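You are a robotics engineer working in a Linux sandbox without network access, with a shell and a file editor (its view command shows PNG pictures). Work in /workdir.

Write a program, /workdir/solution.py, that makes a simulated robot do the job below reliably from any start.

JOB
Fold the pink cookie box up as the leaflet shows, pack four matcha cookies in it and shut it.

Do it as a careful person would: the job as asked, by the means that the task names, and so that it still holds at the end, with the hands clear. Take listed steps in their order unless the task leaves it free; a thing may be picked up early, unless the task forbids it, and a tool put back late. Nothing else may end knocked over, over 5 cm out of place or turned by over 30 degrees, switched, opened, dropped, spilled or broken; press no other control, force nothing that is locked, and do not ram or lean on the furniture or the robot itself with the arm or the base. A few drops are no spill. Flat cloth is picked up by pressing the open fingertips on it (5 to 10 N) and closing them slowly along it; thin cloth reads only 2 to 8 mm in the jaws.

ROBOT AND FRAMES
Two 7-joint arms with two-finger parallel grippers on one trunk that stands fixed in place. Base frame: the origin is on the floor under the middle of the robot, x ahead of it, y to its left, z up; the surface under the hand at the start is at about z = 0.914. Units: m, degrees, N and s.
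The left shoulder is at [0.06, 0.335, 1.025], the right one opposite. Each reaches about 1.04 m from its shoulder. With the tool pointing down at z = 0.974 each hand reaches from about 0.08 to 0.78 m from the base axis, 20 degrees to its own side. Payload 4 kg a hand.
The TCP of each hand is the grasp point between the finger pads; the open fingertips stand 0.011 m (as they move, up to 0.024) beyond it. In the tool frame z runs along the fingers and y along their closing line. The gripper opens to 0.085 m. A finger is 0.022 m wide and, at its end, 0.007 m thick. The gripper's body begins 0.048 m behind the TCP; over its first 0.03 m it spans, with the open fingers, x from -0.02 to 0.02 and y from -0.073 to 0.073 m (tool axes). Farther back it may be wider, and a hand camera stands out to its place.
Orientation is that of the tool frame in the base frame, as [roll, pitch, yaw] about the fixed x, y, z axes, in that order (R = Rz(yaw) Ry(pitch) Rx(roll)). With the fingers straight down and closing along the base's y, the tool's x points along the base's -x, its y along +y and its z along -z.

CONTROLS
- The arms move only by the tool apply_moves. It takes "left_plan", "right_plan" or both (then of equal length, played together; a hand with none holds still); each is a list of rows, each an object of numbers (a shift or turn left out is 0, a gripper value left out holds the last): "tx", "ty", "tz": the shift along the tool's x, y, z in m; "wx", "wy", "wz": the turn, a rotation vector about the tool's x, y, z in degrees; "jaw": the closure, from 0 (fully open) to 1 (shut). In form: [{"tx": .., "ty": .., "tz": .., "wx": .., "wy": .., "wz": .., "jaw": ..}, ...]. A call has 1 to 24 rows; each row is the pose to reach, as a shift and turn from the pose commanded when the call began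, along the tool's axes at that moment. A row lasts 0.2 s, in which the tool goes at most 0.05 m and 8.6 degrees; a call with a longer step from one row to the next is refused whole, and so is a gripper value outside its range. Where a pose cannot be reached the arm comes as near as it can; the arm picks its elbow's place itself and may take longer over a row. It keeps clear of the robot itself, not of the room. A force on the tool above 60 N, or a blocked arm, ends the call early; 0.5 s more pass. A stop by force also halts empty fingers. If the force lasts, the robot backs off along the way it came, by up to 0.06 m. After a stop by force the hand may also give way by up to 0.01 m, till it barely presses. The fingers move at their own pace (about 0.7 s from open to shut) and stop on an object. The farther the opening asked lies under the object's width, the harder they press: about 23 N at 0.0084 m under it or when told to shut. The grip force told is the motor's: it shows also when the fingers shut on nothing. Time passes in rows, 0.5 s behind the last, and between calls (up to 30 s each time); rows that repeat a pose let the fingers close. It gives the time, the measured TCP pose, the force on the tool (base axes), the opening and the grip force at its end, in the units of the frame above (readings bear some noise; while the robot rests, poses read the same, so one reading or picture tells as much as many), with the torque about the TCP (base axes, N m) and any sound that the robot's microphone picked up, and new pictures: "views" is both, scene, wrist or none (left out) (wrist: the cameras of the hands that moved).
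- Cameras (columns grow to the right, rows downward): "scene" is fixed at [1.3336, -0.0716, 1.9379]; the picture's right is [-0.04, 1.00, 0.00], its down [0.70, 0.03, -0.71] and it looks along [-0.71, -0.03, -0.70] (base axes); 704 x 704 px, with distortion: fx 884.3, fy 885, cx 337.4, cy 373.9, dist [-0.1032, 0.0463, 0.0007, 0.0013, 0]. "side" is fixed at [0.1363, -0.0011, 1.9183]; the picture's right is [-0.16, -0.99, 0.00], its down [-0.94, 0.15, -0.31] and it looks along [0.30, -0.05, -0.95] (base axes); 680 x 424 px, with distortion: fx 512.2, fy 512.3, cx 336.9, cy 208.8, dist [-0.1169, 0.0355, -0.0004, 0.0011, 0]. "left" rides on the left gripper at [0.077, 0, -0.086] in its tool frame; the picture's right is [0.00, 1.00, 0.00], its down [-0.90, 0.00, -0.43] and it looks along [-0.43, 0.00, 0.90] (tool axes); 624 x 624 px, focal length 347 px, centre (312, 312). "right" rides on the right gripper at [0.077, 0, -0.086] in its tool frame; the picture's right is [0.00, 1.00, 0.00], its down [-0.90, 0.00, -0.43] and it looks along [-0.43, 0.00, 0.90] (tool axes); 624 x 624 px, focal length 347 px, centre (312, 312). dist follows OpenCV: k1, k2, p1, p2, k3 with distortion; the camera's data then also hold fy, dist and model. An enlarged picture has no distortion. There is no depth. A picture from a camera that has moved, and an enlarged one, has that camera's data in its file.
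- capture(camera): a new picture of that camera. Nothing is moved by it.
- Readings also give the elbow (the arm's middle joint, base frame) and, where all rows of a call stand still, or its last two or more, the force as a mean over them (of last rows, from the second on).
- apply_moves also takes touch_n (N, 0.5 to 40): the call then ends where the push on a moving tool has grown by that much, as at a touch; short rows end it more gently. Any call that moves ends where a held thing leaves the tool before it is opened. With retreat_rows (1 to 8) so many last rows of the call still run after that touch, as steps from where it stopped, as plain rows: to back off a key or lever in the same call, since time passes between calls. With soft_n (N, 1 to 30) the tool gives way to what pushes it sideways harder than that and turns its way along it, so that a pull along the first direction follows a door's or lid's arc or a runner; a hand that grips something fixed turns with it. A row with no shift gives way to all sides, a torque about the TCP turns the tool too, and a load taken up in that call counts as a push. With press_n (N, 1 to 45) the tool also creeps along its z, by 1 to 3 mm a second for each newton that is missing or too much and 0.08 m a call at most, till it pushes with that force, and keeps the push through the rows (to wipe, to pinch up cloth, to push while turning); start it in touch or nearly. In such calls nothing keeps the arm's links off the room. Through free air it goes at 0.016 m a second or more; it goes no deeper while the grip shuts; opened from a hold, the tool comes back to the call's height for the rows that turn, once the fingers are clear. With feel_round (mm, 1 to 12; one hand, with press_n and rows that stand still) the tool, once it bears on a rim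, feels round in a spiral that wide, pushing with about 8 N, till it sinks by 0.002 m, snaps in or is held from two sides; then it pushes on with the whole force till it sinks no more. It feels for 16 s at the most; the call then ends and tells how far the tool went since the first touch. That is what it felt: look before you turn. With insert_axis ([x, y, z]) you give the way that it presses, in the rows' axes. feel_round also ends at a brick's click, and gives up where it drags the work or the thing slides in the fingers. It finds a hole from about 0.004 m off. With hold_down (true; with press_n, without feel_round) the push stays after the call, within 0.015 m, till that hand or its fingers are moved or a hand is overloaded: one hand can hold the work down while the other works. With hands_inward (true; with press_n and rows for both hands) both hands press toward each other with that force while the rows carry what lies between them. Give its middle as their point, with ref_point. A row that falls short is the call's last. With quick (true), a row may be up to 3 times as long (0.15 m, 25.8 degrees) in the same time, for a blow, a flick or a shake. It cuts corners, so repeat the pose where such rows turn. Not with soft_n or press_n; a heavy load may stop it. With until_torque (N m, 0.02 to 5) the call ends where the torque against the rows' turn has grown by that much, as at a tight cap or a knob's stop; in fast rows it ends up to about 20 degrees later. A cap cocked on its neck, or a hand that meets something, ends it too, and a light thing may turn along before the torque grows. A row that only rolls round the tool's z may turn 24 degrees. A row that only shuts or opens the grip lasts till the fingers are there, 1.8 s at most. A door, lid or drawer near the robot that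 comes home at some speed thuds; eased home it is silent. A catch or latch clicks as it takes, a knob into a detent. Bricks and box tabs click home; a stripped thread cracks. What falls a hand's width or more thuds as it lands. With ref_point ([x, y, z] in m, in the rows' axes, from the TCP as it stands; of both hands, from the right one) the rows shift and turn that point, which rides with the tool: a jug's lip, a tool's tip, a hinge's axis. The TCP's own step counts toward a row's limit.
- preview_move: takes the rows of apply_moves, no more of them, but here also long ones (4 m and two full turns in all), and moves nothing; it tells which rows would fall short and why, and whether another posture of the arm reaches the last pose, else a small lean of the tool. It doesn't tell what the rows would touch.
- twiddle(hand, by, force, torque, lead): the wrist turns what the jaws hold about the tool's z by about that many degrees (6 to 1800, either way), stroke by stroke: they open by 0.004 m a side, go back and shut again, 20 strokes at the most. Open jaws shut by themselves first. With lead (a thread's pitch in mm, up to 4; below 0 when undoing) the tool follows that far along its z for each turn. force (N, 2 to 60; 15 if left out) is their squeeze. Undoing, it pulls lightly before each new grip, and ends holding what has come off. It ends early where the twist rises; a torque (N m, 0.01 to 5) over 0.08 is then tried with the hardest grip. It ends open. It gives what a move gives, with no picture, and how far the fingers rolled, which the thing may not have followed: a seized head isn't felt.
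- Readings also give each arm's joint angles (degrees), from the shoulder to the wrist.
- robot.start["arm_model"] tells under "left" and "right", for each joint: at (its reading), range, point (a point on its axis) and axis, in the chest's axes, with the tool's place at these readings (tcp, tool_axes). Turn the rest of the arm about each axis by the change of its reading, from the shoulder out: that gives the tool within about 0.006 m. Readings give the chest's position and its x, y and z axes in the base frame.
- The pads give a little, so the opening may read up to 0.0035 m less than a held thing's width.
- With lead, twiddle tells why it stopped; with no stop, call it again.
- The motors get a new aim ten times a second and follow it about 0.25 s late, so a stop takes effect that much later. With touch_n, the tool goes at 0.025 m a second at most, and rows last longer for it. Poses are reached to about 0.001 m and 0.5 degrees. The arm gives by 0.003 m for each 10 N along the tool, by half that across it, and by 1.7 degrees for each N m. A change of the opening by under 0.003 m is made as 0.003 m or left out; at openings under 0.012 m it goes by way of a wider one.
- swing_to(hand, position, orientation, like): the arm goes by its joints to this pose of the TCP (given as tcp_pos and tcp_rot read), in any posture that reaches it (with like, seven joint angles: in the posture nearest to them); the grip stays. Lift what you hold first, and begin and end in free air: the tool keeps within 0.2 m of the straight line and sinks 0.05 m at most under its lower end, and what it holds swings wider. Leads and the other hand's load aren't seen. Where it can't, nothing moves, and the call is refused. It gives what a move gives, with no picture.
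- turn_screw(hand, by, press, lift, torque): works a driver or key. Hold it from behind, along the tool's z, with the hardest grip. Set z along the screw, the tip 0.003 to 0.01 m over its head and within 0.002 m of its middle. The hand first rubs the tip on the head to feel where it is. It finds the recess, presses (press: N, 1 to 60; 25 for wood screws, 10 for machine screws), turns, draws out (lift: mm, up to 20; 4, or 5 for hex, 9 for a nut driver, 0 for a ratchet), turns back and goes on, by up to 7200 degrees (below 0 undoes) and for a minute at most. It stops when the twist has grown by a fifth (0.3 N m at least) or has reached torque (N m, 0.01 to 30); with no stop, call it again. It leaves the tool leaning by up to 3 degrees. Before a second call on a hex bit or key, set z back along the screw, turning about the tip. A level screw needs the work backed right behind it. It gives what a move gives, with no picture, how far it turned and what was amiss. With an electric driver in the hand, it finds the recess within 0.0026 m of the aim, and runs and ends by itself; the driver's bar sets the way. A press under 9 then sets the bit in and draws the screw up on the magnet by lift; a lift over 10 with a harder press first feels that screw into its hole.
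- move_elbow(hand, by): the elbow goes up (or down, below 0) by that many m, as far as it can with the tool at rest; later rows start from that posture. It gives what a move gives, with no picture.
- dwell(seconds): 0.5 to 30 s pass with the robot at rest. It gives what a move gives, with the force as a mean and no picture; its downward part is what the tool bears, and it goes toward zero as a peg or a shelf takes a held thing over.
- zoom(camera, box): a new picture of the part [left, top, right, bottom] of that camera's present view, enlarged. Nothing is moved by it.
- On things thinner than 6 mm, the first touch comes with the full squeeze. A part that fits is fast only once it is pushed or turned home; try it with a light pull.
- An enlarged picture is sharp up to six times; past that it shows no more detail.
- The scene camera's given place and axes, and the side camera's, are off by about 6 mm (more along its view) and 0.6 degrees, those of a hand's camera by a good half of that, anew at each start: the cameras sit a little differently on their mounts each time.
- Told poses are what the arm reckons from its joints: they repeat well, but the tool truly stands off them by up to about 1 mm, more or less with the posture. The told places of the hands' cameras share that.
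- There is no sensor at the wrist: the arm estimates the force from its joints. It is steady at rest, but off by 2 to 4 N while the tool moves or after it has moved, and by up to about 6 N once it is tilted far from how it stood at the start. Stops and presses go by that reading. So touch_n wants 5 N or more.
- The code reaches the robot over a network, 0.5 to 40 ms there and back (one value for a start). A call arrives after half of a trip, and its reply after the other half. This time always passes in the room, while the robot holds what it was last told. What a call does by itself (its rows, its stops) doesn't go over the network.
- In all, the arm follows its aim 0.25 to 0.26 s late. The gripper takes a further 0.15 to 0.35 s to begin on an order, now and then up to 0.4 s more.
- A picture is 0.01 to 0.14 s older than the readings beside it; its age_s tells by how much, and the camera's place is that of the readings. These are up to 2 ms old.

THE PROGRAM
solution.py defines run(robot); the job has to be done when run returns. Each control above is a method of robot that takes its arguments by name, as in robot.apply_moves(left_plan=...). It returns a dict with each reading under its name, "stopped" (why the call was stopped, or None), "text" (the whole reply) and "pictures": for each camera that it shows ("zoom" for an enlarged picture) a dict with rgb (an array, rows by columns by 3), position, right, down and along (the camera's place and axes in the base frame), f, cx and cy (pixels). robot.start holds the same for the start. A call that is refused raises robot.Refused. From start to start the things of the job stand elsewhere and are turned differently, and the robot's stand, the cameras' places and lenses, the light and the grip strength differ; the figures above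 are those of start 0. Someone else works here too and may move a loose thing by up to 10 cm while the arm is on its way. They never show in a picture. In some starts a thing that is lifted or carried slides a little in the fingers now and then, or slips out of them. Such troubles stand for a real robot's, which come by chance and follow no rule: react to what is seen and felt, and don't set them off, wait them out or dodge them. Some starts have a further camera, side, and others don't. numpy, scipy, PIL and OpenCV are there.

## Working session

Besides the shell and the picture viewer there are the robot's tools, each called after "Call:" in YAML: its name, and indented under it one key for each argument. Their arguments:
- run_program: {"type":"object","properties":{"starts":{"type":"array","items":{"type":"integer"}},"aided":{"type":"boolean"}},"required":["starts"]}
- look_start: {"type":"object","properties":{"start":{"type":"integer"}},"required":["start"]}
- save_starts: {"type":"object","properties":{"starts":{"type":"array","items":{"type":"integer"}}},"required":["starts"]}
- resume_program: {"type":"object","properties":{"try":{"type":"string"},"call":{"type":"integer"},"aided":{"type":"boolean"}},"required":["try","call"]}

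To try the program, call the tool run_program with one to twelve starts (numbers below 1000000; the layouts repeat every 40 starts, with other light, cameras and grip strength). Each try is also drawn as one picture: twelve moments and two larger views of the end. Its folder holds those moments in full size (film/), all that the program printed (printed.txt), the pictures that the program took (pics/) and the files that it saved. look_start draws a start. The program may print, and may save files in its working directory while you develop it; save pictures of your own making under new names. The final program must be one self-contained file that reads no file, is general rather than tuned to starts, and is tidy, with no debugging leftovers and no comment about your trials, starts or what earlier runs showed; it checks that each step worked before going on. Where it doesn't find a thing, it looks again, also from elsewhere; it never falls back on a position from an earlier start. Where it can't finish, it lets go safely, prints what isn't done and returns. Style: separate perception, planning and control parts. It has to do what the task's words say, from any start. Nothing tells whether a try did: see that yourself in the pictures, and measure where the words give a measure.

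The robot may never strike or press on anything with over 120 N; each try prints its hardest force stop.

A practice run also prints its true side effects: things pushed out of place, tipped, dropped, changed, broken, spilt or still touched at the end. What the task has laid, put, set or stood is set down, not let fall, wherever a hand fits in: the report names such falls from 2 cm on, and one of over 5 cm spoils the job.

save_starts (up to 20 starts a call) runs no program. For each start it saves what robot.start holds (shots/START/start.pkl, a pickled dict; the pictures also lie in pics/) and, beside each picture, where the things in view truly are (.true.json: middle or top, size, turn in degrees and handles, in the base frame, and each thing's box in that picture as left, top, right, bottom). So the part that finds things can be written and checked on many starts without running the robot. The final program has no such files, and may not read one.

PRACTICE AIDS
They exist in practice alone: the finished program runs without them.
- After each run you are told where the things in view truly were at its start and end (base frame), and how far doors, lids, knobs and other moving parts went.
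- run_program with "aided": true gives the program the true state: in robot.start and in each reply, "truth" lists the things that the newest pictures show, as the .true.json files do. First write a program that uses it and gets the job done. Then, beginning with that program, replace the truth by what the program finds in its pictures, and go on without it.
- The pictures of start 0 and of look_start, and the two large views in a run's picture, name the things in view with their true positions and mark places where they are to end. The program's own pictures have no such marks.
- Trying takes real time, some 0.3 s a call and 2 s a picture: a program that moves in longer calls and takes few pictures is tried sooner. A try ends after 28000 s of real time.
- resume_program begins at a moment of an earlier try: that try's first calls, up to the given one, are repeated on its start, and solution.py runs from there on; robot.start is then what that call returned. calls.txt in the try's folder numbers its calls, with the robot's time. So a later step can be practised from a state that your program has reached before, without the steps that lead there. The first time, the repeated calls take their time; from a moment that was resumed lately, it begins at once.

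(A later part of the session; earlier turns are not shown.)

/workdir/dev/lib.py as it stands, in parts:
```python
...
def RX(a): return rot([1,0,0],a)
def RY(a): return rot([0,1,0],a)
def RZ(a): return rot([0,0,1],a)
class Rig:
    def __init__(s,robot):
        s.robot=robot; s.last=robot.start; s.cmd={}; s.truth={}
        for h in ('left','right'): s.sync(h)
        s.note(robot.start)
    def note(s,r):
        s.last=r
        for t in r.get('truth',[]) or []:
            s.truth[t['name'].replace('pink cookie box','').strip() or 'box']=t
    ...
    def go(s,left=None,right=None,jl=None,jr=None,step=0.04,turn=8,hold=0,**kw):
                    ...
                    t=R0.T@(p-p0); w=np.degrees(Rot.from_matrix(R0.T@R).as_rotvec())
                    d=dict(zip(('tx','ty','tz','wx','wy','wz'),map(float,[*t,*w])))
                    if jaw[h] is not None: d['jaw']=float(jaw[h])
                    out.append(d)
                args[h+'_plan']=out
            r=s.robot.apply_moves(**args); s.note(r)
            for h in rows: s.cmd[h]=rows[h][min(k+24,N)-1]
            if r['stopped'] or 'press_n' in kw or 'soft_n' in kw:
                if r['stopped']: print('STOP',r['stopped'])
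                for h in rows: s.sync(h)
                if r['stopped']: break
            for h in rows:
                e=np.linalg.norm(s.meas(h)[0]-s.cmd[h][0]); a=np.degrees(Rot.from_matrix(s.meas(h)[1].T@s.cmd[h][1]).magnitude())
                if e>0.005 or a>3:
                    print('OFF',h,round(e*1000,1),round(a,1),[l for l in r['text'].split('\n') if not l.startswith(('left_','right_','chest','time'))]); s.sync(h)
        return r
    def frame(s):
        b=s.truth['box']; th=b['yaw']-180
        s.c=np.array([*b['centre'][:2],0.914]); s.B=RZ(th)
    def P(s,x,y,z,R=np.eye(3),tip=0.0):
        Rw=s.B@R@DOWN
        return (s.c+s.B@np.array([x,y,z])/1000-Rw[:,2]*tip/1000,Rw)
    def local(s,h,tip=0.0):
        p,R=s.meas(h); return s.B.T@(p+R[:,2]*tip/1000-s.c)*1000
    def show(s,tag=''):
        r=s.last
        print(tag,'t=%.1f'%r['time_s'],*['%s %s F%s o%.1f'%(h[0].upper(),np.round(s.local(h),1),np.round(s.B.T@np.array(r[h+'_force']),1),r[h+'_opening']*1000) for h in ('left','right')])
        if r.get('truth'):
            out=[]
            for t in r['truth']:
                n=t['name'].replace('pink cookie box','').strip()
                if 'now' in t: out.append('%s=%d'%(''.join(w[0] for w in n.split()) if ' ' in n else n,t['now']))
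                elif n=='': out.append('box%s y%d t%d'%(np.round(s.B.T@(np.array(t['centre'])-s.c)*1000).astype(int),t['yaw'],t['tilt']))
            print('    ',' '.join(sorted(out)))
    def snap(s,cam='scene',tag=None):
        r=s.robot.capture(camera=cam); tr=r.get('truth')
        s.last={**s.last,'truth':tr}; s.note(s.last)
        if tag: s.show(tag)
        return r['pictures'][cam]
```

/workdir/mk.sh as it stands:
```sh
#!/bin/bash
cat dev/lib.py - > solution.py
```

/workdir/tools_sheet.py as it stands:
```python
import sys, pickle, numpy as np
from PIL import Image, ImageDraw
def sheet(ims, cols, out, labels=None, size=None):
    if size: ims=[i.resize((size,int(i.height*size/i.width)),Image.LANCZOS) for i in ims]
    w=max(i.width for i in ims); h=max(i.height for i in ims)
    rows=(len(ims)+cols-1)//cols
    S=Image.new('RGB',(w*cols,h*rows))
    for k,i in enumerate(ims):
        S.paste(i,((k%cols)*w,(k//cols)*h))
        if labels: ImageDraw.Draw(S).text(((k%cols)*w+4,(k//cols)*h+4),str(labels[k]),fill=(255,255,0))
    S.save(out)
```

View /workdir/v/a.png

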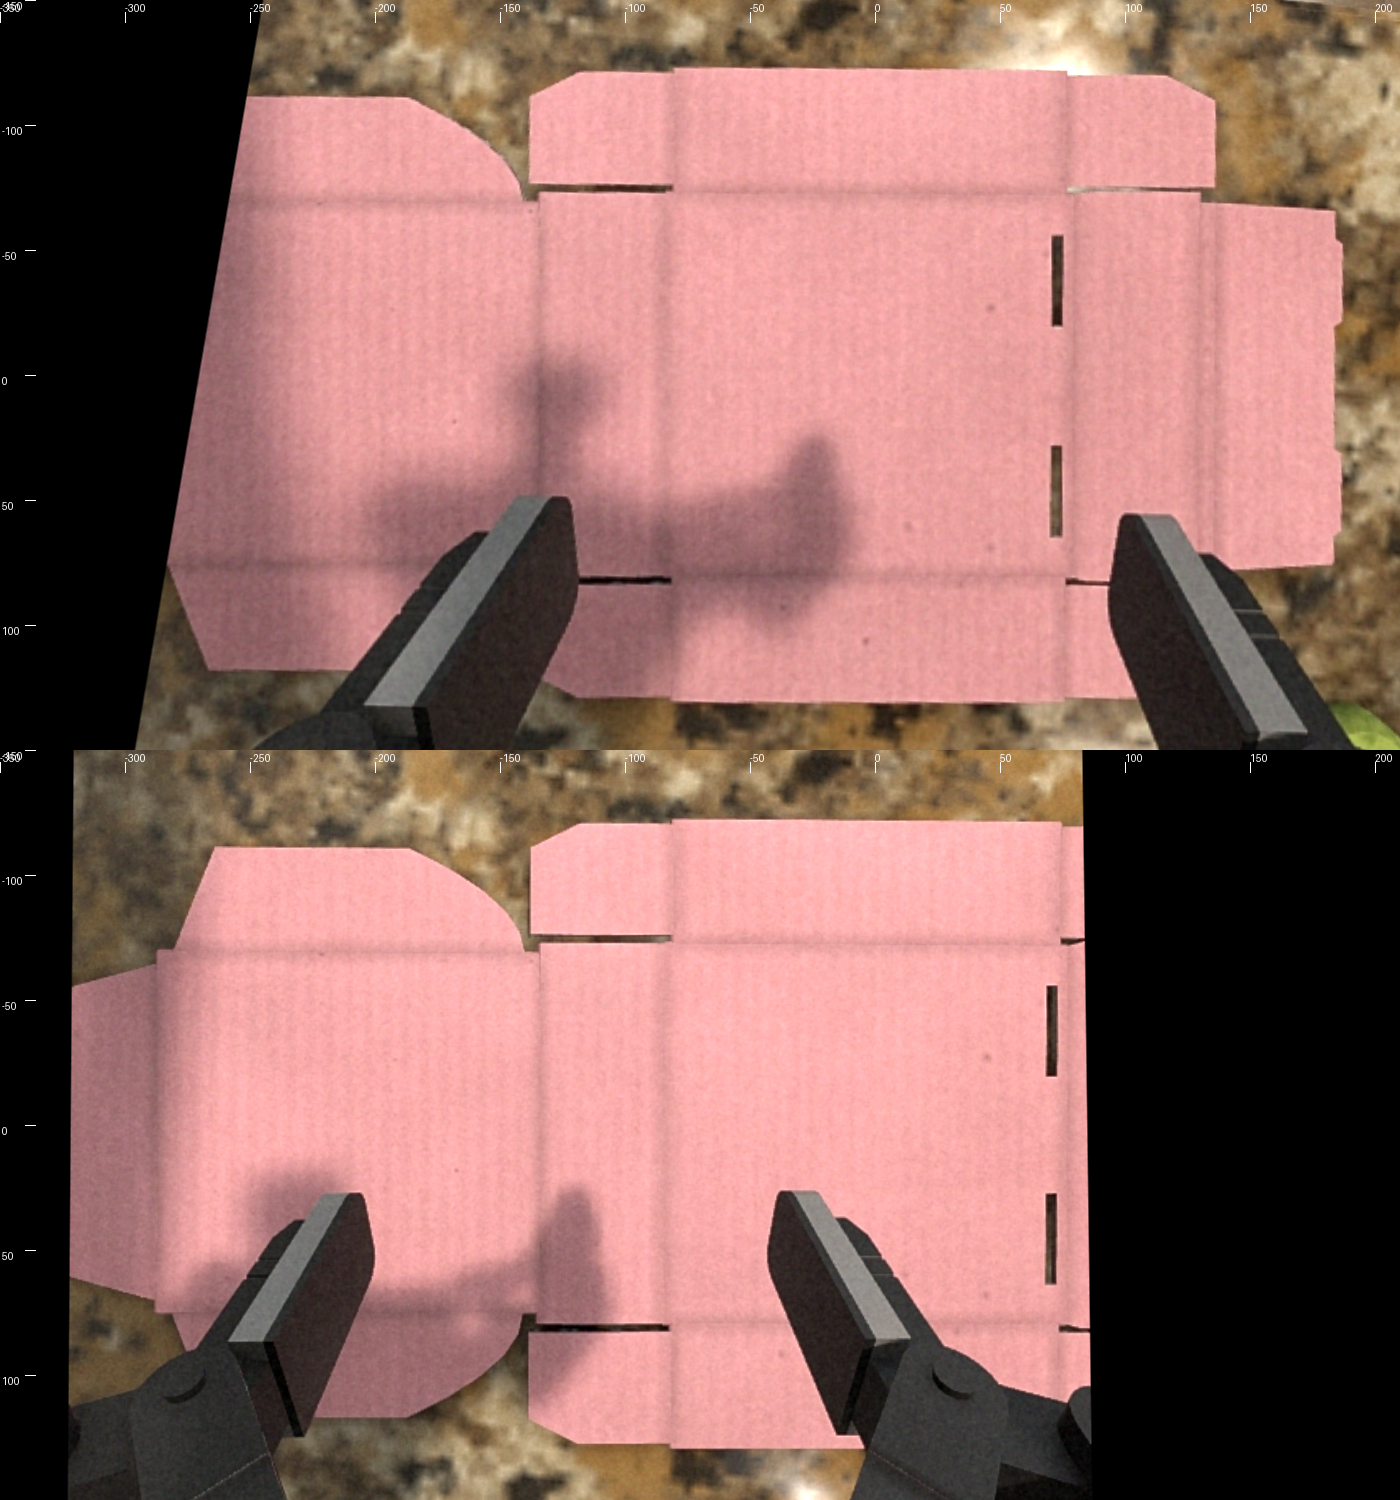

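```bash
cd /workdir; cat >> dev/lib.py <<'EOF'
_log=open('log.txt','w')
def print(*a,**k): _log.write(' '.join(str(x) for x in a)+'\n'); _log.flush()
EOF
cat > last.sh <<'EOF'
#!/bin/bash
d=$(ls -d runs/* | tail -1); echo $d; cat $d/log.txt 2>/dev/null || ls $d; tail -5 $d/printed.txt
EOF
chmod +x last.sh
./mk.sh <<'EOF'
def run(robot):
    g=Rig(robot); g.frame()
    LR=RX(-25)
    g.go(left=g.P(40,120,120,LR),right=g.P(-140,-40,100),jr=1,jl=1)
    g.go(left=g.P(45,55,12,LR,24),right=g.P(-150,-40,6,tip=24))
    g.go(right=g.P(-150,-40,-4,tip=24),touch_n=5,step=.001); g.show('table')
    z0=g.local('right',24)[2]
    g.go(right=g.P(-150,-40,z0+1.0,tip=24)); g.show('up')
    r=g.go(left=g.cmd['left'],hold=8,press_n=15,hold_down=True); g.show('hold'); print(r['text'].split('chest axes')[1])
    g.go(right=g.P(-130,-40,z0+1.0,tip=24),touch_n=5,step=.001); g.show('edge')
    x0=g.local('right',24)[0]
    Rr=-76.5-(x0+11)-0.5
    print(Rr)
    def at(a): 
        a=np.radians(a); return g.P(-76.5-Rr*np.cos(a)-11,-40,z0+1+Rr*np.sin(a),tip=24)
    for a in (0,10,20,30):
        g.go(right=at(a),step=.003); g.snap('side','a%d'%a)
    g.go(right=g.P(-135,-40,z0+15,tip=24),step=.01); g.snap('side','rel')
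EOF
```

```text
(no output)
```

Call:
run_program:
  starts: [8]
  aided: true

```text
start 8: the program ran to its end; ended at 18 s after 16 calls; force stops 0; side effects: cookie box is still touched; picture: runs/005_start8/film.png
truly, at the start (base frame, m): pink cookie box middle [0.527, -0.097, 0.915], turned -173.0 degrees; matcha cookie middle [0.478, 0.173, 0.923], turned 11.0 degrees; pink cookie box inside top [0.527, -0.099, 0.917], turned -173.0 degrees; matcha cookie middle [0.656, 0.108, 0.923], turned 101.0 degrees; matcha cookie middle [0.575, 0.214, 0.923], turned 64.0 degrees; matcha cookie middle [0.464, 0.263, 0.923], turned -75.0 degrees; pink cookie box right side middle [0.426, -0.109, 0.915], turned to -0.0 degrees (shut 90.0, open 0.0); pink cookie box right back ear middle [0.438, -0.215, 0.915], turned to 0.0 degrees (shut 90.0, open 0.0); pink cookie box right front ear middle [0.414, -0.002, 0.915], turned to -0.0 degrees (shut 90.0, open 0.0); pink cookie box back wall middle [0.539, -0.203, 0.915], turned to -0.0 degrees (shut 90.0, open 0.0); pink cookie box front wall middle [0.515, 0.009, 0.915], turned to -0.0 degrees (shut 90.0, open 0.0); pink cookie box wall top middle [0.512, 0.037, 0.915], turned to -0.0 degrees (shut 90.0, open 0.0); pink cookie box left side middle [0.628, -0.086, 0.915], turned to -0.0 degrees (shut 90.0, open 0.0); pink cookie box inner wall middle [0.508, 0.065, 0.915], turned to 0.0 degrees (shut 90.0, open 0.0); pink cookie box left back ear middle [0.64, -0.191, 0.915], turned to 0.0 degrees (shut 90.0, open 0.0); pink cookie box right lid wing middle [0.461, -0.318, 0.915], turned to 0.0 degrees (shut 90.0, open 0.0)
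truly, at the end (base frame, m): pink cookie box middle [0.529, -0.1, 0.915], turned -173.0 degrees; matcha cookie middle [0.478, 0.173, 0.923], turned 11.0 degrees; pink cookie box inside top [0.529, -0.102, 0.917], turned -173.0 degrees; matcha cookie middle [0.656, 0.108, 0.923], turned 101.0 degrees; matcha cookie middle [0.575, 0.214, 0.923], turned 64.0 degrees; matcha cookie middle [0.464, 0.263, 0.923], turned -75.0 degrees; pink cookie box right side middle [0.428, -0.112, 0.916], turned to 1.3 degrees (shut 90.0, open 0.0); pink cookie box front wall middle [0.516, 0.006, 0.915], turned to 0.0 degrees (shut 90.0, open 0.0); pink cookie box left front ear middle [0.617, 0.019, 0.915], turned to 0.0 degrees (shut 90.0, open 0.0); pink cookie box right back ear middle [0.44, -0.217, 0.916], turned to 0.1 degrees (shut 90.0, open 0.0); pink cookie box left side middle [0.629, -0.088, 0.915], turned to 0.0 degrees (shut 90.0, open 0.0); pink cookie box wall top middle [0.513, 0.034, 0.916], turned to -0.0 degrees (shut 90.0, open 0.0); pink cookie box inner wall middle [0.509, 0.062, 0.916], turned to -0.0 degrees (shut 90.0, open 0.0); pink cookie box right front ear middle [0.415, -0.005, 0.916], turned to 0.0 degrees (shut 90.0, open 0.0); pink cookie box back wall middle [0.541, -0.206, 0.915], turned to 0.0 degrees (shut 90.0, open 0.0); pink cookie box left back ear middle [0.642, -0.193, 0.916], turned to 0.0 degrees (shut 90.0, open 0.0)
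truly, parts that move: pink cookie box right side turns from 90 (shut) to 0 (open) degrees: -0 at the start, -0 to 1.3 on the way, 1.3 at the end; pink cookie box right back ear turns from 90 (shut) to 0 (open) degrees: 0 at the start, 0 to 0.1 on the way, 0.1 at the end; pink cookie box right front ear turns from 90 (shut) to 0 (open) degrees: -0 at the start, -0 to -0 on the way, 0 at the end; pink cookie box back wall turns from 90 (shut) to 0 (open) degrees: -0 at the start, -0 to -0 on the way, 0 at the end; pink cookie box front wall turns from 90 (shut) to 0 (open) degrees: -0 at the start, -0 to -0 on the way, 0 at the end; pink cookie box wall top turns from 90 (shut) to 0 (open) degrees: -0 at the start, -0 to -0 on the way, -0 at the end; pink cookie box left side turns from 90 (shut) to 0 (open) degrees: -0 at the start, -0 to -0 on the way, 0 at the end; pink cookie box inner wall turns from 90 (shut) to 0 (open) degrees: 0 at the start, 0 to 0 on the way, -0 at the end
```

```bash
cd /workdir; ./last.sh
```

```text
runs/005_start8
STOP stopped in row 10 (right hand): the force on the tool changed by as much as was asked; the commanded pose now lies on the row's line, as far along as the tool got
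table t=6.1 L [45.  65.  33.8] F[ 0.3 -0.9  0.4] o0.0 R [-150.3  -39.6   23.6] F[ 0.4  0.3 -0.1] o0.0
     box[0 0 1] y-173 t0 bw=0 fw=0 iw=0 lfe=0 ls=0 rbe=0 rfe=0 rlw=0 rs=0 wt=0
up t=6.8 L [45.  65.  33.8] F[ 0.3 -1.   0.4] o0.0 R [-150.2  -40.8   24.8] F[ 0.6  0.6 -0.4] o0.0
     box[0 0 1] y-173 t0 bw=0 fw=0 iw=0 lfe=0 ls=0 rbe=0 rfe=0 rlw=0 rs=0 wt=0
hold t=9.1 L [45.8 58.5 25.2] F[-1.5  6.5 13.5] o0.0 R [-149.6  -40.6   25.1] F[ 0.8  0.4 -0.2] o0.0
     box[ 1 -2  1] y-173 t0 bw=0 fw=0 iw=0 lbe=0 lfe=0 ls=0 rbe=0 rfe=0 rs=0 wt=0
: [[1.0, 0.0, 0.0003], [0.0, 1.0, -0.0002], [-0.0003, 0.0002, 1.0]]
STOP stopped in row 17 (right hand): the force on the tool changed by as much as was asked; the commanded pose now lies on the row's line, as far along as the tool got
edge t=13.0 L [45.8 58.2 25.2] F[-1.1  5.1 13.2] o0.0 R [-137.1  -39.7   24.9] F[ 0.7 -0.4  1.4] o0.0
     box[ 1 -2  1] y-173 t0 bw=0 fw=0 iw=0 lbe=0 lfe=0 ls=0 rbe=0 rfe=0 rs=0 wt=0
49.226548105241164
a0 t=13.7 L [45.9 58.  25.2] F[-1.   4.8 13.1] o0.0 R [-136.6  -40.9   24.9] F[-0.7 -0.4  1.2] o0.0
     box[ 1 -3  1] y-173 t0 bw=0 fw=0 iw=0 lbe=0 lfe=0 ls=0 rbe=0 rfe=0 rs=0 wt=0
a10 t=14.8 L [46.  57.9 25.2] F[-1.1  4.9 13.2] o0.0 R [-135.7  -40.3   33. ] F[ 1.2 -0.3  0.1] o0.0
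     box[ 1 -3  1] y-173 t0 bw=0 fw=0 iw=0 lbe=0 lfe=0 ls=0 rbe=0 rfe=0 rs=1 wt=0
a20 t=15.9 L [46.  57.8 25.1] F[-1.5  5.7 14.6] o0.0 R [-133.6  -40.4   41.3] F[ 1.  -0.5 -0.2] o0.0
     box[ 2 -3  1] y-173 t0 bw=0 fw=0 iw=0 lbe=0 lfe=0 ls=0 rbe=0 rfe=0 rs=1 wt=0
a30 t=17.1 L [46.1 57.7 25.1] F[-1.4  5.5 14.6] o0.0 R [-130.2  -40.7   49.1] F[ 0.9 -0.3 -0.3] o0.0
     box[ 2 -3  1] y-173 t0 bw=0 fw=0 iw=0 lbe=0 lfe=0 ls=0 rbe=0 rfe=0 rs=1 wt=0
rel t=18.0 L [46.1 57.7 25.1] F[-1.5  5.4 14.5] o0.0 R [-135.1  -40.1   38.7] F[ 0.2 -0.  -0.4] o0.0
     box[ 2 -3  1] y-173 t0 bw=0 fw=0 iw=0 lbe=0 lfe=0 ls=0 rbe=0 rfe=0 rs=1 wt=0
```

```bash
cd /workdir; python3 - <<'EOF'
s=open('dev/lib.py').read()
s=s.replace("""    def show(s,tag=''):
        r=s.last
        print(tag,'t=%.1f'%r['time_s'],*['%s %s F%s o%.1f'%(h[0].upper(),np.round(s.local(h),1)""","""    def press(s,h,n=15):
        ax=s.cmd[h][1].T@np.array([0,0,-1.])
        return s.go(**{h:s.cmd[h]},hold=8,press_n=n,hold_down=True,insert_axis=[float(v) for v in ax])
    def show(s,tag=''):
        r=s.last
        print(tag,'t=%.1f'%r['time_s'],*['%s %s F%s o%.1f'%(h[0].upper(),np.round(s.local(h,24),1)""")
s=s.replace("print('STOP',r['stopped'])","print('STOP',r['stopped'][:70])")
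s=s.replace("if 'now' in t: out.append(","if 'now' in t and abs(t['now'])>0.5: out.append(")
open('dev/lib.py','w').write(s)
EOF
./mk.sh <<'EOF'
def run(robot):
    g=Rig(robot); g.frame()
    LR=RX(-20)
    g.go(left=g.P(40,120,120,LR),right=g.P(-140,-40,100),jr=1,jl=1)
    g.go(left=g.P(45,55,8,LR,24),right=g.P(-150,-40,6,tip=24))
    g.press('left',20); g.show('hold')
    z0=0.4
    for pre in (1,2,3,4):
        g.go(right=g.P(-145,-40,z0,tip=24),step=.01)
        Rr=50-pre
        def at(a): 
            a=np.radians(a); return g.P(-76.5-Rr*np.cos(a)-11,-40,z0+Rr*np.sin(a),tip=24)
        g.go(right=at(0),step=.003); g.show('pre%d'%pre)
        g.go(right=[at(a) for a in range(2,12,2)],step=.003); g.snap('side','a10')
        g.go(right=[at(a) for a in range(12,32,2)],step=.003); g.snap('side','a30')
        g.go(right=g.P(-145,-40,z0+25,tip=24),step=.01); g.snap('side','rel')
EOF
```

```text
(no output)
```

Call:
run_program:
  starts: [8]
  aided: true

```text
start 8: the program ran to its end; ended at 35 s after 35 calls; force stops 0; side effects: cookie box is still touched; picture: runs/006_start8/film.png
truly, at the start (base frame, m): pink cookie box middle [0.527, -0.097, 0.915], turned -173.0 degrees; matcha cookie middle [0.478, 0.173, 0.923], turned 11.0 degrees; pink cookie box inside top [0.527, -0.099, 0.917], turned -173.0 degrees; matcha cookie middle [0.656, 0.108, 0.923], turned 101.0 degrees; matcha cookie middle [0.575, 0.214, 0.923], turned 64.0 degrees; matcha cookie middle [0.464, 0.263, 0.923], turned -75.0 degrees; pink cookie box right side middle [0.426, -0.109, 0.915], turned to -0.0 degrees (shut 90.0, open 0.0); pink cookie box right back ear middle [0.438, -0.215, 0.915], turned to 0.0 degrees (shut 90.0, open 0.0); pink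 cookie box right front ear middle [0.414, -0.002, 0.915], turned to -0.0 degrees (shut 90.0, open 0.0); pink cookie box back wall middle [0.539, -0.203, 0.915], turned to -0.0 degrees (shut 90.0, open 0.0); pink cookie box front wall middle [0.515, 0.009, 0.915], turned to -0.0 degrees (shut 90.0, open 0.0); pink cookie box wall top middle [0.512, 0.037, 0.915], turned to -0.0 degrees (shut 90.0, open 0.0); pink cookie box left side middle [0.628, -0.086, 0.915], turned to -0.0 degrees (shut 90.0, open 0.0); pink cookie box inner wall middle [0.508, 0.065, 0.915], turned to 0.0 degrees (shut 90.0, open 0.0); pink cookie box left back ear middle [0.64, -0.191, 0.915], turned to 0.0 degrees (shut 90.0, open 0.0); pink cookie box right lid wing middle [0.461, -0.318, 0.915], turned to 0.0 degrees (shut 90.0, open 0.0)
truly, at the end (base frame, m): pink cookie box middle [0.529, -0.099, 0.915], turned -173.0 degrees; matcha cookie middle [0.478, 0.173, 0.923], turned 11.0 degrees; pink cookie box inside top [0.529, -0.1, 0.917], turned -173.0 degrees; matcha cookie middle [0.656, 0.108, 0.923], turned 101.0 degrees; matcha cookie middle [0.575, 0.214, 0.923], turned 64.0 degrees; matcha cookie middle [0.464, 0.263, 0.923], turned -75.0 degrees; pink cookie box front wall middle [0.515, 0.007, 0.916], turned to 0.0 degrees (shut 90.0, open 0.0); pink cookie box right side middle [0.428, -0.111, 0.916], turned to 0.6 degrees (shut 90.0, open 0.0); pink cookie box left front ear middle [0.616, 0.021, 0.916], turned to 0.0 degrees (shut 90.0, open 0.0); pink cookie box wall top middle [0.512, 0.035, 0.916], turned to -0.0 degrees (shut 90.0, open 0.0); pink cookie box left side middle [0.63, -0.086, 0.915], turned to 0.0 degrees (shut 90.0, open 0.0); pink cookie box right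 back ear middle [0.441, -0.217, 0.916], turned to 0.0 degrees (shut 90.0, open 0.0); pink cookie box inner wall middle [0.508, 0.063, 0.916], turned to -0.0 degrees (shut 90.0, open 0.0); pink cookie box right front ear middle [0.415, -0.005, 0.916], turned to 0.0 degrees (shut 90.0, open 0.0); pink cookie box back wall middle [0.542, -0.205, 0.915], turned to 0.0 degrees (shut 90.0, open 0.0); pink cookie box left back ear middle [0.643, -0.191, 0.916], turned to 0.0 degrees (shut 90.0, open 0.0)
truly, parts that move: pink cookie box right side turns from 90 (shut) to 0 (open) degrees: -0 at the start, -0 to 1.3 on the way, 0.6 at the end; pink cookie box right back ear turns from 90 (shut) to 0 (open) degrees: 0 at the start, 0 to 0 on the way, 0 at the end; pink cookie box right front ear turns from 90 (shut) to 0 (open) degrees: -0 at the start, -0 to -0 on the way, 0 at the end; pink cookie box back wall turns from 90 (shut) to 0 (open) degrees: -0 at the start, -0 to -0 on the way, 0 at the end; pink cookie box front wall turns from 90 (shut) to 0 (open) degrees: -0 at the start, -0 to -0 on the way, 0 at the end; pink cookie box wall top turns from 90 (shut) to 0 (open) degrees: -0 at the start, -0 to -0 on the way, -0 at the end; pink cookie box left side turns from 90 (shut) to 0 (open) degrees: -0 at the start, -0 to -0 on the way, 0 at the end; pink cookie box inner wall turns from 90 (shut) to 0 (open) degrees: 0 at the start, 0 to 0 on the way, -0 at the end
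```

```bash
cd /workdir; ./last.sh
```

```text
runs/006_start8
hold t=5.7 L [45.3 54.5  3. ] F[-2.2  4.5 19.6] o0.0 R [-150.4  -39.8    6.5] F[ 0.7 -0.2 -0.4] o0.0
     box[0 0 1] y-173 t0
pre1 t=7.5 L [45.4 54.3  3.1] F[-2.1  4.3 19.6] o0.0 R [-137.6  -39.4    0.4] F[-0.8 -1.2  0.8] o0.0
     box[0 0 1] y-173 t0
a10 t=9.0 L [45.5 54.2  3. ] F[-1.9  4.2 19.6] o0.0 R [-136.   -40.     9.5] F[ 1.1 -0.2 -0.3] o0.0
     box[ 0 -1  1] y-173 t0 rs=1
a30 t=11.6 L [45.5 54.1  3. ] F[-1.8  4.  19.4] o0.0 R [-130.4  -39.1   25. ] F[1.4 0.6 0.9] o0.0
     box[ 0 -1  1] y-173 t0 rs=1
rel t=12.5 L [45.5 54.1  3. ] F[-1.7  3.8 19.3] o0.0 R [-145.8  -39.8   25.8] F[ 0.2 -1.2  0.2] o0.0
     box[ 0 -1  1] y-173 t0 rs=1
pre2 t=14.9 L [45.6 54.1  3.1] F[-1.7  3.7 19.3] o0.0 R [-137.5  -40.     0. ] F[-1.7 -0.8 -0.1] o0.0
     box[ 0 -1  1] y-173 t0
a10 t=16.4 L [45.7 53.9  3. ] F[-1.5  3.5 19.4] o0.0 R [-135.2  -39.7    8.8] F[ 0.4 -0.7 -0.3] o0.0
     box[ 1 -1  1] y-173 t0 rs=0
a30 t=19.1 L [45.8 53.9  3.1] F[-1.2  3.2 19. ] o0.0 R [-129.4  -40.2   24.6] F[ 0.6 -0.6 -0.3] o0.0
     box[ 1 -1  1] y-173 t0 rs=0
rel t=20.1 L [45.6 53.7  3. ] F[-1.3  3.4 19.3] o0.0 R [-145.6  -39.2   25.7] F[ 0.9 -0.5 -0.1] o0.0
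     box[ 1 -1  1] y-173 t0 rs=0
pre3 t=22.5 L [45.7 53.7  3.1] F[-1.   2.9 18.9] o0.0 R [-136.9  -40.1    0.2] F[-2.5 -0.7 -0.6] o0.0
     box[ 1 -1  1] y-173 t0 rs=0
a10 t=24.0 L [45.8 53.6  3.1] F[-1.1  2.8 19. ] o0.0 R [-134.3  -39.9    8.7] F[ 1.2 -0.3 -0.8] o0.0
     box[ 1 -1  1] y-173 t0 rs=0
a30 t=26.5 L [45.8 53.6  3.1] F[-1.   2.7 19. ] o0.0 R [-128.8  -39.5   24. ] F[ 0.2  0.3 -0.2] o0.0
     box[ 1 -1  1] y-173 t0 rs=0
rel t=27.5 L [45.8 53.5  3. ] F[-0.9  2.7 19. ] o0.0 R [-145.6  -40.4   25.9] F[0.7 0.1 0.3] o0.0
     box[ 1 -1  1] y-173 t0 rs=0
pre4 t=29.9 L [45.8 53.5  3.1] F[-0.5  2.4 18.6] o0.0 R [-136.3  -40.4    0.1] F[-3.8 -0.2 -0.2] o0.0
     box[ 1 -1  1] y-173 t0 rs=0
a10 t=31.4 L [46.  53.3  3.1] F[-0.4  2.2 18.8] o0.0 R [-133.   -40.     8.8] F[ 1.4  0.  -0.3] o0.0
     box[ 2 -2  1] y-173 t0 rs=0
a30 t=33.9 L [46.  53.2  3.2] F[-0.5  2.1 18.8] o0.0 R [-127.8  -40.2   23.4] F[0.7 0.3 0.7] o0.0
     box[ 2 -2  1] y-173 t0 rs=0
rel t=34.9 L [46.1 53.2  3.2] F[-0.3  1.8 18.7] o0.0 R [-145.5  -39.3   25.4] F[2.1 0.  0.6] o0.0
     box[ 2 -2  1] y-173 t0 rs=0
```

```bash
cd /workdir; cat >> dev/lib.py <<'EOF'
def project(cam,P):
    d=np.asarray(P)-np.array(cam['position']); x=d@np.array(cam['right']); y=d@np.array(cam['down']); z=d@np.array(cam['along'])
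    x=x/z;y=y/z
    if 'dist' in cam:
        k1,k2,p1,p2,k3=cam['dist'][:5]; r2=x*x+y*y; g=1+k1*r2+k2*r2*r2+k3*r2**3
        x,y=x*g+2*p1*x*y+p2*(r2+2*x*x), y*g+p1*(r2+2*y*y)+2*p2*x*y
    return np.stack([cam['f']*x+cam['cx'],cam.get('fy',cam['f'])*y+cam['cy']],-1)
def zoom(g,cam,xyz,half=60,tag=None):
    c=g.robot.start['pictures'][cam]; u,v=project(c,g.P(*xyz)[0]); H,W=c['rgb'].shape[:2]
    r=g.robot.zoom(camera=cam,box=[int(max(0,u-half)),int(max(0,v-half)),int(min(W,u+half)),int(min(H,v+half))])
    g.last={**g.last,'truth':r.get('truth')}; g.note(g.last)
    if tag: g.show(tag)
def tiplen(op):
    y=37-(85.4-op)/2
    return 11+np.sqrt(57.5**2-y*y)-44.0
def jawfor(op): return 1-op/85.
EOF
./mk.sh <<'EOF'
def run(robot):
    g=Rig(robot); g.frame()
    LR=RX(-20)
    g.go(left=g.P(60,120,120,LR),right=g.P(-140,0,100,RZ(-90)),jr=0.5,jl=1)
    g.go(left=g.P(60,30,8,LR,24),right=g.P(-120,0,15,RZ(-90),tip=24))
    g.press('left',30); g.show('hold')
    op=g.last['right_opening']*1000; tl=tiplen(op); print(op,tl)
    z0=0.5
    R=RZ(-90)@np.eye(3); R=RY(-8)@R
    def pad(x,z):
        p,Rw=g.P(x,0,z,R,tl); d=g.B@RY(-8)@np.array([1,0,0.]); return (p+d*op/2000,Rw)
    for pre in (3,6,9):
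        g.go(right=pad(-135,z0+1),step=.01)
        Rr=50-pre
        def at(a): 
            a=np.radians(a); return pad(-76.5-Rr*np.cos(a),z0+1+Rr*np.sin(a))
        g.go(right=at(0),step=.003); zoom(g,'side',(-126,0,5),30,'pre%d'%pre)
        g.go(right=[at(a) for a in (1,2,3)],step=.003); g.snap('right','a3')
        g.go(right=[at(a) for a in range(4,12,2)],step=.003); g.snap('right','a10')
        g.go(right=[at(a) for a in range(12,32,2)],step=.003); g.snap('right','a30')
        g.go(right=pad(-135,25),step=.01); g.snap('right','rel')
EOF
```

```text
(no output)
```

Call:
run_program:
  starts: [8]
  aided: true

```text
start 8: the program ran to its end; ended at 34 s after 36 calls; force stops 0; side effects: cookie box is still touched; picture: runs/007_start8/film.png
truly, at the start (base frame, m): pink cookie box middle [0.527, -0.097, 0.915], turned -173.0 degrees; matcha cookie middle [0.478, 0.173, 0.923], turned 11.0 degrees; pink cookie box inside top [0.527, -0.099, 0.917], turned -173.0 degrees; matcha cookie middle [0.656, 0.108, 0.923], turned 101.0 degrees; matcha cookie middle [0.575, 0.214, 0.923], turned 64.0 degrees; matcha cookie middle [0.464, 0.263, 0.923], turned -75.0 degrees; pink cookie box right side middle [0.426, -0.109, 0.915], turned to -0.0 degrees (shut 90.0, open 0.0); pink cookie box right back ear middle [0.438, -0.215, 0.915], turned to 0.0 degrees (shut 90.0, open 0.0); pink cookie box right front ear middle [0.414, -0.002, 0.915], turned to -0.0 degrees (shut 90.0, open 0.0); pink cookie box back wall middle [0.539, -0.203, 0.915], turned to -0.0 degrees (shut 90.0, open 0.0); pink cookie box front wall middle [0.515, 0.009, 0.915], turned to -0.0 degrees (shut 90.0, open 0.0); pink cookie box wall top middle [0.512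, 0.037, 0.915], turned to -0.0 degrees (shut 90.0, open 0.0); pink cookie box left side middle [0.628, -0.086, 0.915], turned to -0.0 degrees (shut 90.0, open 0.0); pink cookie box inner wall middle [0.508, 0.065, 0.915], turned to 0.0 degrees (shut 90.0, open 0.0); pink cookie box left back ear middle [0.64, -0.191, 0.915], turned to 0.0 degrees (shut 90.0, open 0.0); pink cookie box right lid wing middle [0.461, -0.318, 0.915], turned to 0.0 degrees (shut 90.0, open 0.0)
truly, at the end (base frame, m): pink cookie box middle [0.528, -0.098, 0.915], turned -174.0 degrees; matcha cookie middle [0.478, 0.173, 0.923], turned 11.0 degrees; pink cookie box inside top [0.528, -0.1, 0.917], turned -174.0 degrees; matcha cookie middle [0.656, 0.108, 0.923], turned 101.0 degrees; matcha cookie middle [0.575, 0.214, 0.923], turned 64.0 degrees; matcha cookie middle [0.464, 0.263, 0.923], turned -75.0 degrees; pink cookie box right side middle [0.427, -0.11, 0.915], turned to -0.0 degrees (shut 90.0, open 0.0); pink cookie box left side middle [0.629, -0.087, 0.915], turned to 0.1 degrees (shut 90.0, open 0.0); pink cookie box left front ear middle [0.617, 0.02, 0.916], turned to 0.0 degrees (shut 90.0, open 0.0); pink cookie box front wall middle [0.516, 0.008, 0.916], turned to 0.0 degrees (shut 90.0, open 0.0); pink cookie box wall top middle [0.513, 0.036, 0.916], turned to -0.0 degrees (shut 90.0, open 0.0); pink cookie box right back ear middle [0.439, -0.215, 0.916], turned to 0.1 degrees (shut 90.0, open 0.0); pink cookie box right front ear middle [0.415, -0.003, 0.916], turned to 0.0 degrees (shut 90.0, open 0.0); pink cookie box inner wall middle [0.51, 0.064, 0.916], turned to -0.0 degrees (shut 90.0, open 0.0); pink cookie box left back ear middle [0.641, -0.192,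 0.916], turned to 0.0 degrees (shut 90.0, open 0.0); pink cookie box back wall middle [0.54, -0.204, 0.915], turned to 0.1 degrees (shut 90.0, open 0.0)
truly, parts that move: pink cookie box right side turns from 90 (shut) to 0 (open) degrees: -0 at the start, -0 to -0 on the way, -0 at the end; pink cookie box right back ear turns from 90 (shut) to 0 (open) degrees: 0 at the start, 0 to 0.1 on the way, 0.1 at the end; pink cookie box right front ear turns from 90 (shut) to 0 (open) degrees: -0 at the start, -0 to -0 on the way, 0 at the end; pink cookie box back wall turns from 90 (shut) to 0 (open) degrees: -0 at the start, -0 to 0.1 on the way, 0.1 at the end; pink cookie box front wall turns from 90 (shut) to 0 (open) degrees: -0 at the start, -0 to -0 on the way, 0 at the end; pink cookie box wall top turns from 90 (shut) to 0 (open) degrees: -0 at the start, -0 to -0 on the way, -0 at the end; pink cookie box left side turns from 90 (shut) to 0 (open) degrees: -0 at the start, -0 to 0.1 on the way, 0.1 at the end; pink cookie box inner wall turns from 90 (shut) to 0 (open) degrees: 0 at the start, 0 to 0 on the way, -0 at the end
```

```bash
cd /workdir; ./last.sh; ls $(ls -d runs/* | tail -1)/pics/*.png
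```

```text
runs/007_start8
hold t=6.6 L [60.2 29.1  3. ] F[-5.2  7.8 30.4] o0.0 R [-120.6    0.3   15.5] F[ 0.2 -0.   0.4] o42.5
     box[ 0 -1  1] y-173 t0
42.5 22.35745207286911
pre3 t=8.9 L [60.3 28.8  3.1] F[-4.8  7.3 30.1] o0.0 R [-103.2    0.5    3.5] F[-0.4 -1.2  2.4] o42.8
     box[ 0 -1  1] y-173 t0
a3 t=10.2 L [60.4 28.8  3.1] F[-3.5  6.2 30. ] o0.0 R [-102.6    0.4    6.1] F[ 0.8 -0.5  0.5] o42.5
     box[ 0 -1  1] y-173 t0
a10 t=11.7 L [60.4 28.7  3.1] F[-3.3  5.7 29.5] o0.0 R [-102.     0.5   10.7] F[ 1.9 -0.   0.6] o42.5
     box[ 0 -1  1] y-173 t0
a30 t=14.2 L [60.5 28.6  3.1] F[-3.3  5.5 29.6] o0.0 R [-96.5   0.8  27. ] F[ 1.5 -1.1  0.5] o42.5
     box[ 1 -1  1] y-174 t0
rel t=15.9 L [60.6 28.6  3.1] F[-3.1  5.4 29.6] o0.0 R [-114.     0.6   26.6] F[ 0.9 -0.5 -0.3] o42.5
     box[ 1 -1  1] y-174 t0
pre6 t=18.5 L [60.6 28.5  3.1] F[-2.9  5.2 29.4] o0.0 R [-99.8   0.6   4.2] F[-0.6 -0.3  2.4] o42.8
     box[ 1 -1  1] y-174 t0
a3 t=19.7 L [60.7 28.4  3.1] F[-2.9  5.2 29.4] o0.0 R [-98.9   0.3   4.6] F[ 1.  -0.2 -0.5] o42.5
     box[ 1 -1  1] y-174 t0
a10 t=21.0 L [60.4 28.2  3.2] F[-2.9  5.1 29.5] o0.0 R [-98.1   0.3  10.4] F[ 1.6 -0.3 -0.5] o42.5
     box[ 1 -1  1] y-174 t0
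a30 t=23.5 L [60.5 28.2  3.2] F[-2.9  4.9 29.4] o0.0 R [-93.4   0.2  25. ] F[1.7 0.3 0.2] o42.5
     box[ 1 -1  1] y-174 t0
rel t=24.6 L [60.5 28.1  3.2] F[-2.8  4.9 29.4] o0.0 R [-113.5   -0.1   26.6] F[2.3 0.1 0.9] o42.5
     box[ 1 -1  1] y-174 t0
pre9 t=27.5 L [60.6 28.1  3.2] F[-2.5  4.6 29.2] o0.0 R [-97.1   0.3   3.9] F[-0.9 -0.5  3.8] o42.8
     box[ 1 -1  1] y-174 t0
a3 t=28.6 L [60.6 28.   3.2] F[-2.6  4.6 29.2] o0.0 R [-96.4   0.2   4.4] F[ 1.3 -0.6  0.7] o42.5
     box[ 1 -1  1] y-174 t0
a10 t=29.9 L [60.7 28.   3.2] F[-2.5  4.4 29.2] o0.0 R [-95.5   0.1   9.7] F[1.4 0.  0. ] o42.5
     box[ 1 -1  1] y-174 t0
a30 t=32.5 L [60.7 28.   3.2] F[-2.4  4.3 29.3] o0.0 R [-90.6   0.2  23.6] F[ 1.  -0.1  0.5] o42.5
     box[ 1 -1  1] y-174 t0
rel t=33.6 L [60.7 27.9  3.2] F[-2.2  4.2 29.1] o0.0 R [-113.3    0.5   26.5] F[1.3 0.  1. ] o42.5
     box[ 1 -1  1] y-174 t0
runs/007_start8/pics/000_left.png
runs/007_start8/pics/000_right.png
runs/007_start8/pics/000_scene.png
runs/007_start8/pics/000_side.png
runs/007_start8/pics/007_zoom.png
runs/007_start8/pics/009_right.png
runs/007_start8/pics/012_right.png
runs/007_start8/pics/014_right.png
runs/007_start8/pics/016_right.png
runs/007_start8/pics/020_zoom.png
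runs/007_start8/pics/022_right.png
runs/007_start8/pics/024_right.png
runs/007_start8/pics/027_right.png
runs/007_start8/pics/029_right.png
runs/007_start8/pics/032_zoom.png
runs/007_start8/pics/035_right.png
runs/007_start8/pics/037_right.png
runs/007_start8/pics/039_right.png
runs/007_start8/pics/041_right.png
```

```bash
cd /workdir; cat > sh.py <<'EOF'
import sys,glob,os
from tools_sheet import *
# sh.py cols size pattern-or-number ...
cols=int(sys.argv[1]); size=int(sys.argv[2]); d=os.environ.get('RUN') or sorted(glob.glob('runs/*'))[-1]
if not os.path.isdir(d): d=glob.glob('runs/%s_*'%d)[0]
fs=[]
for p in sys.argv[3:]: fs+=sorted(glob.glob(f'{d}/pics/*{p}*.png' if '/' not in p else f'{d}/{p}*.png'))
fs=[f for f in fs if not os.path.basename(f).startswith('000')] or fs
def br(im):
    a=np.asarray(im.convert('RGB')).astype(float); return Image.fromarray((255*(a/255)**0.7).astype(np.uint8))
sheet([br(Image.open(f)) for f in fs],cols,'v/a.png',[os.path.basename(f) for f in fs],size)
EOF
python3 sh.py 2 600 007_ 009_ 032_ 035_
```

```text
(no output)
```

View /workdir/v/a.png

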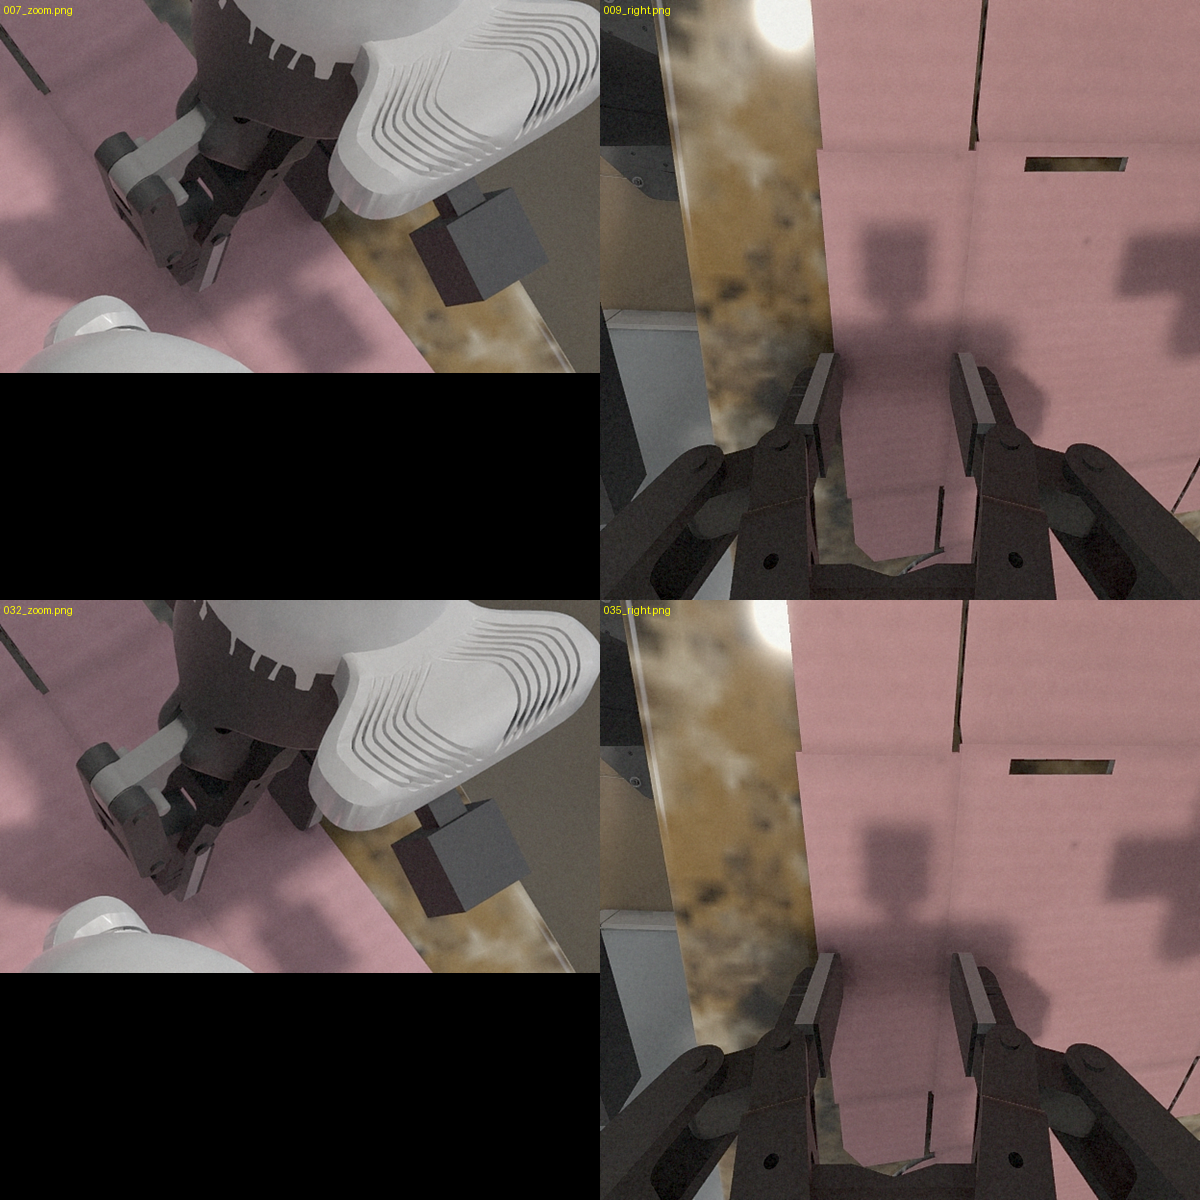

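```bash
cd /workdir; ./mk.sh <<'EOF'
def run(robot):
    g=Rig(robot); g.frame()
    LR=RX(-20)
    g.go(left=g.P(60,120,120,LR),right=g.P(-140,0,100,RZ(-90)),jr=0.5,jl=1)
    g.go(left=g.P(60,30,8,LR,24),right=g.P(-120,0,15,RZ(-90),tip=24))
    g.press('left',30); g.show('hold')
    def trial(op,tilt,pre,z0,y=0):
        tl=tiplen(op)
        T=RY(tilt); R=T@RZ(-90)
        def pad(x,z):
            p,Rw=g.P(x,y,z,R,tl); d=g.B@T@np.array([1,0,0.]); return (p+d*op/2000,Rw)
        print('TRIAL',op,tilt,pre,z0)
        g.go(right=pad(-135,10),step=.01,jr=jawfor(op),hold=3)
        g.go(right=pad(-132,z0),step=.003); g.show('down')
        Rr=50-pre
        def at(a): 
            a=np.radians(a); return pad(-76.5-Rr*np.cos(a),z0+Rr*np.sin(a))
        g.go(right=at(0),step=.002,hold=2); g.snap('right','pre')
        for a in (1.5,3,6,15):
            g.go(right=at(a),step=.002,hold=2); g.snap('right','a%g'%a)
        g.go(right=pad(-135,15),step=.01)
    trial(70,-3,6,-0.3)
    trial(70,-3,10,-0.3)
EOF
sed -i "s/for h in ('left','right')\])$/for h in s.shown])/; s/s.robot=robot;/s.robot=robot; s.shown=('left','right');/" dev/lib.py; sed -i "s/for h in ('left','right')\])$/for h in s.shown])/; s/s.robot=robot;/s.robot=robot; s.shown=('right',);/" solution.py
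```

```text
(no output)
```

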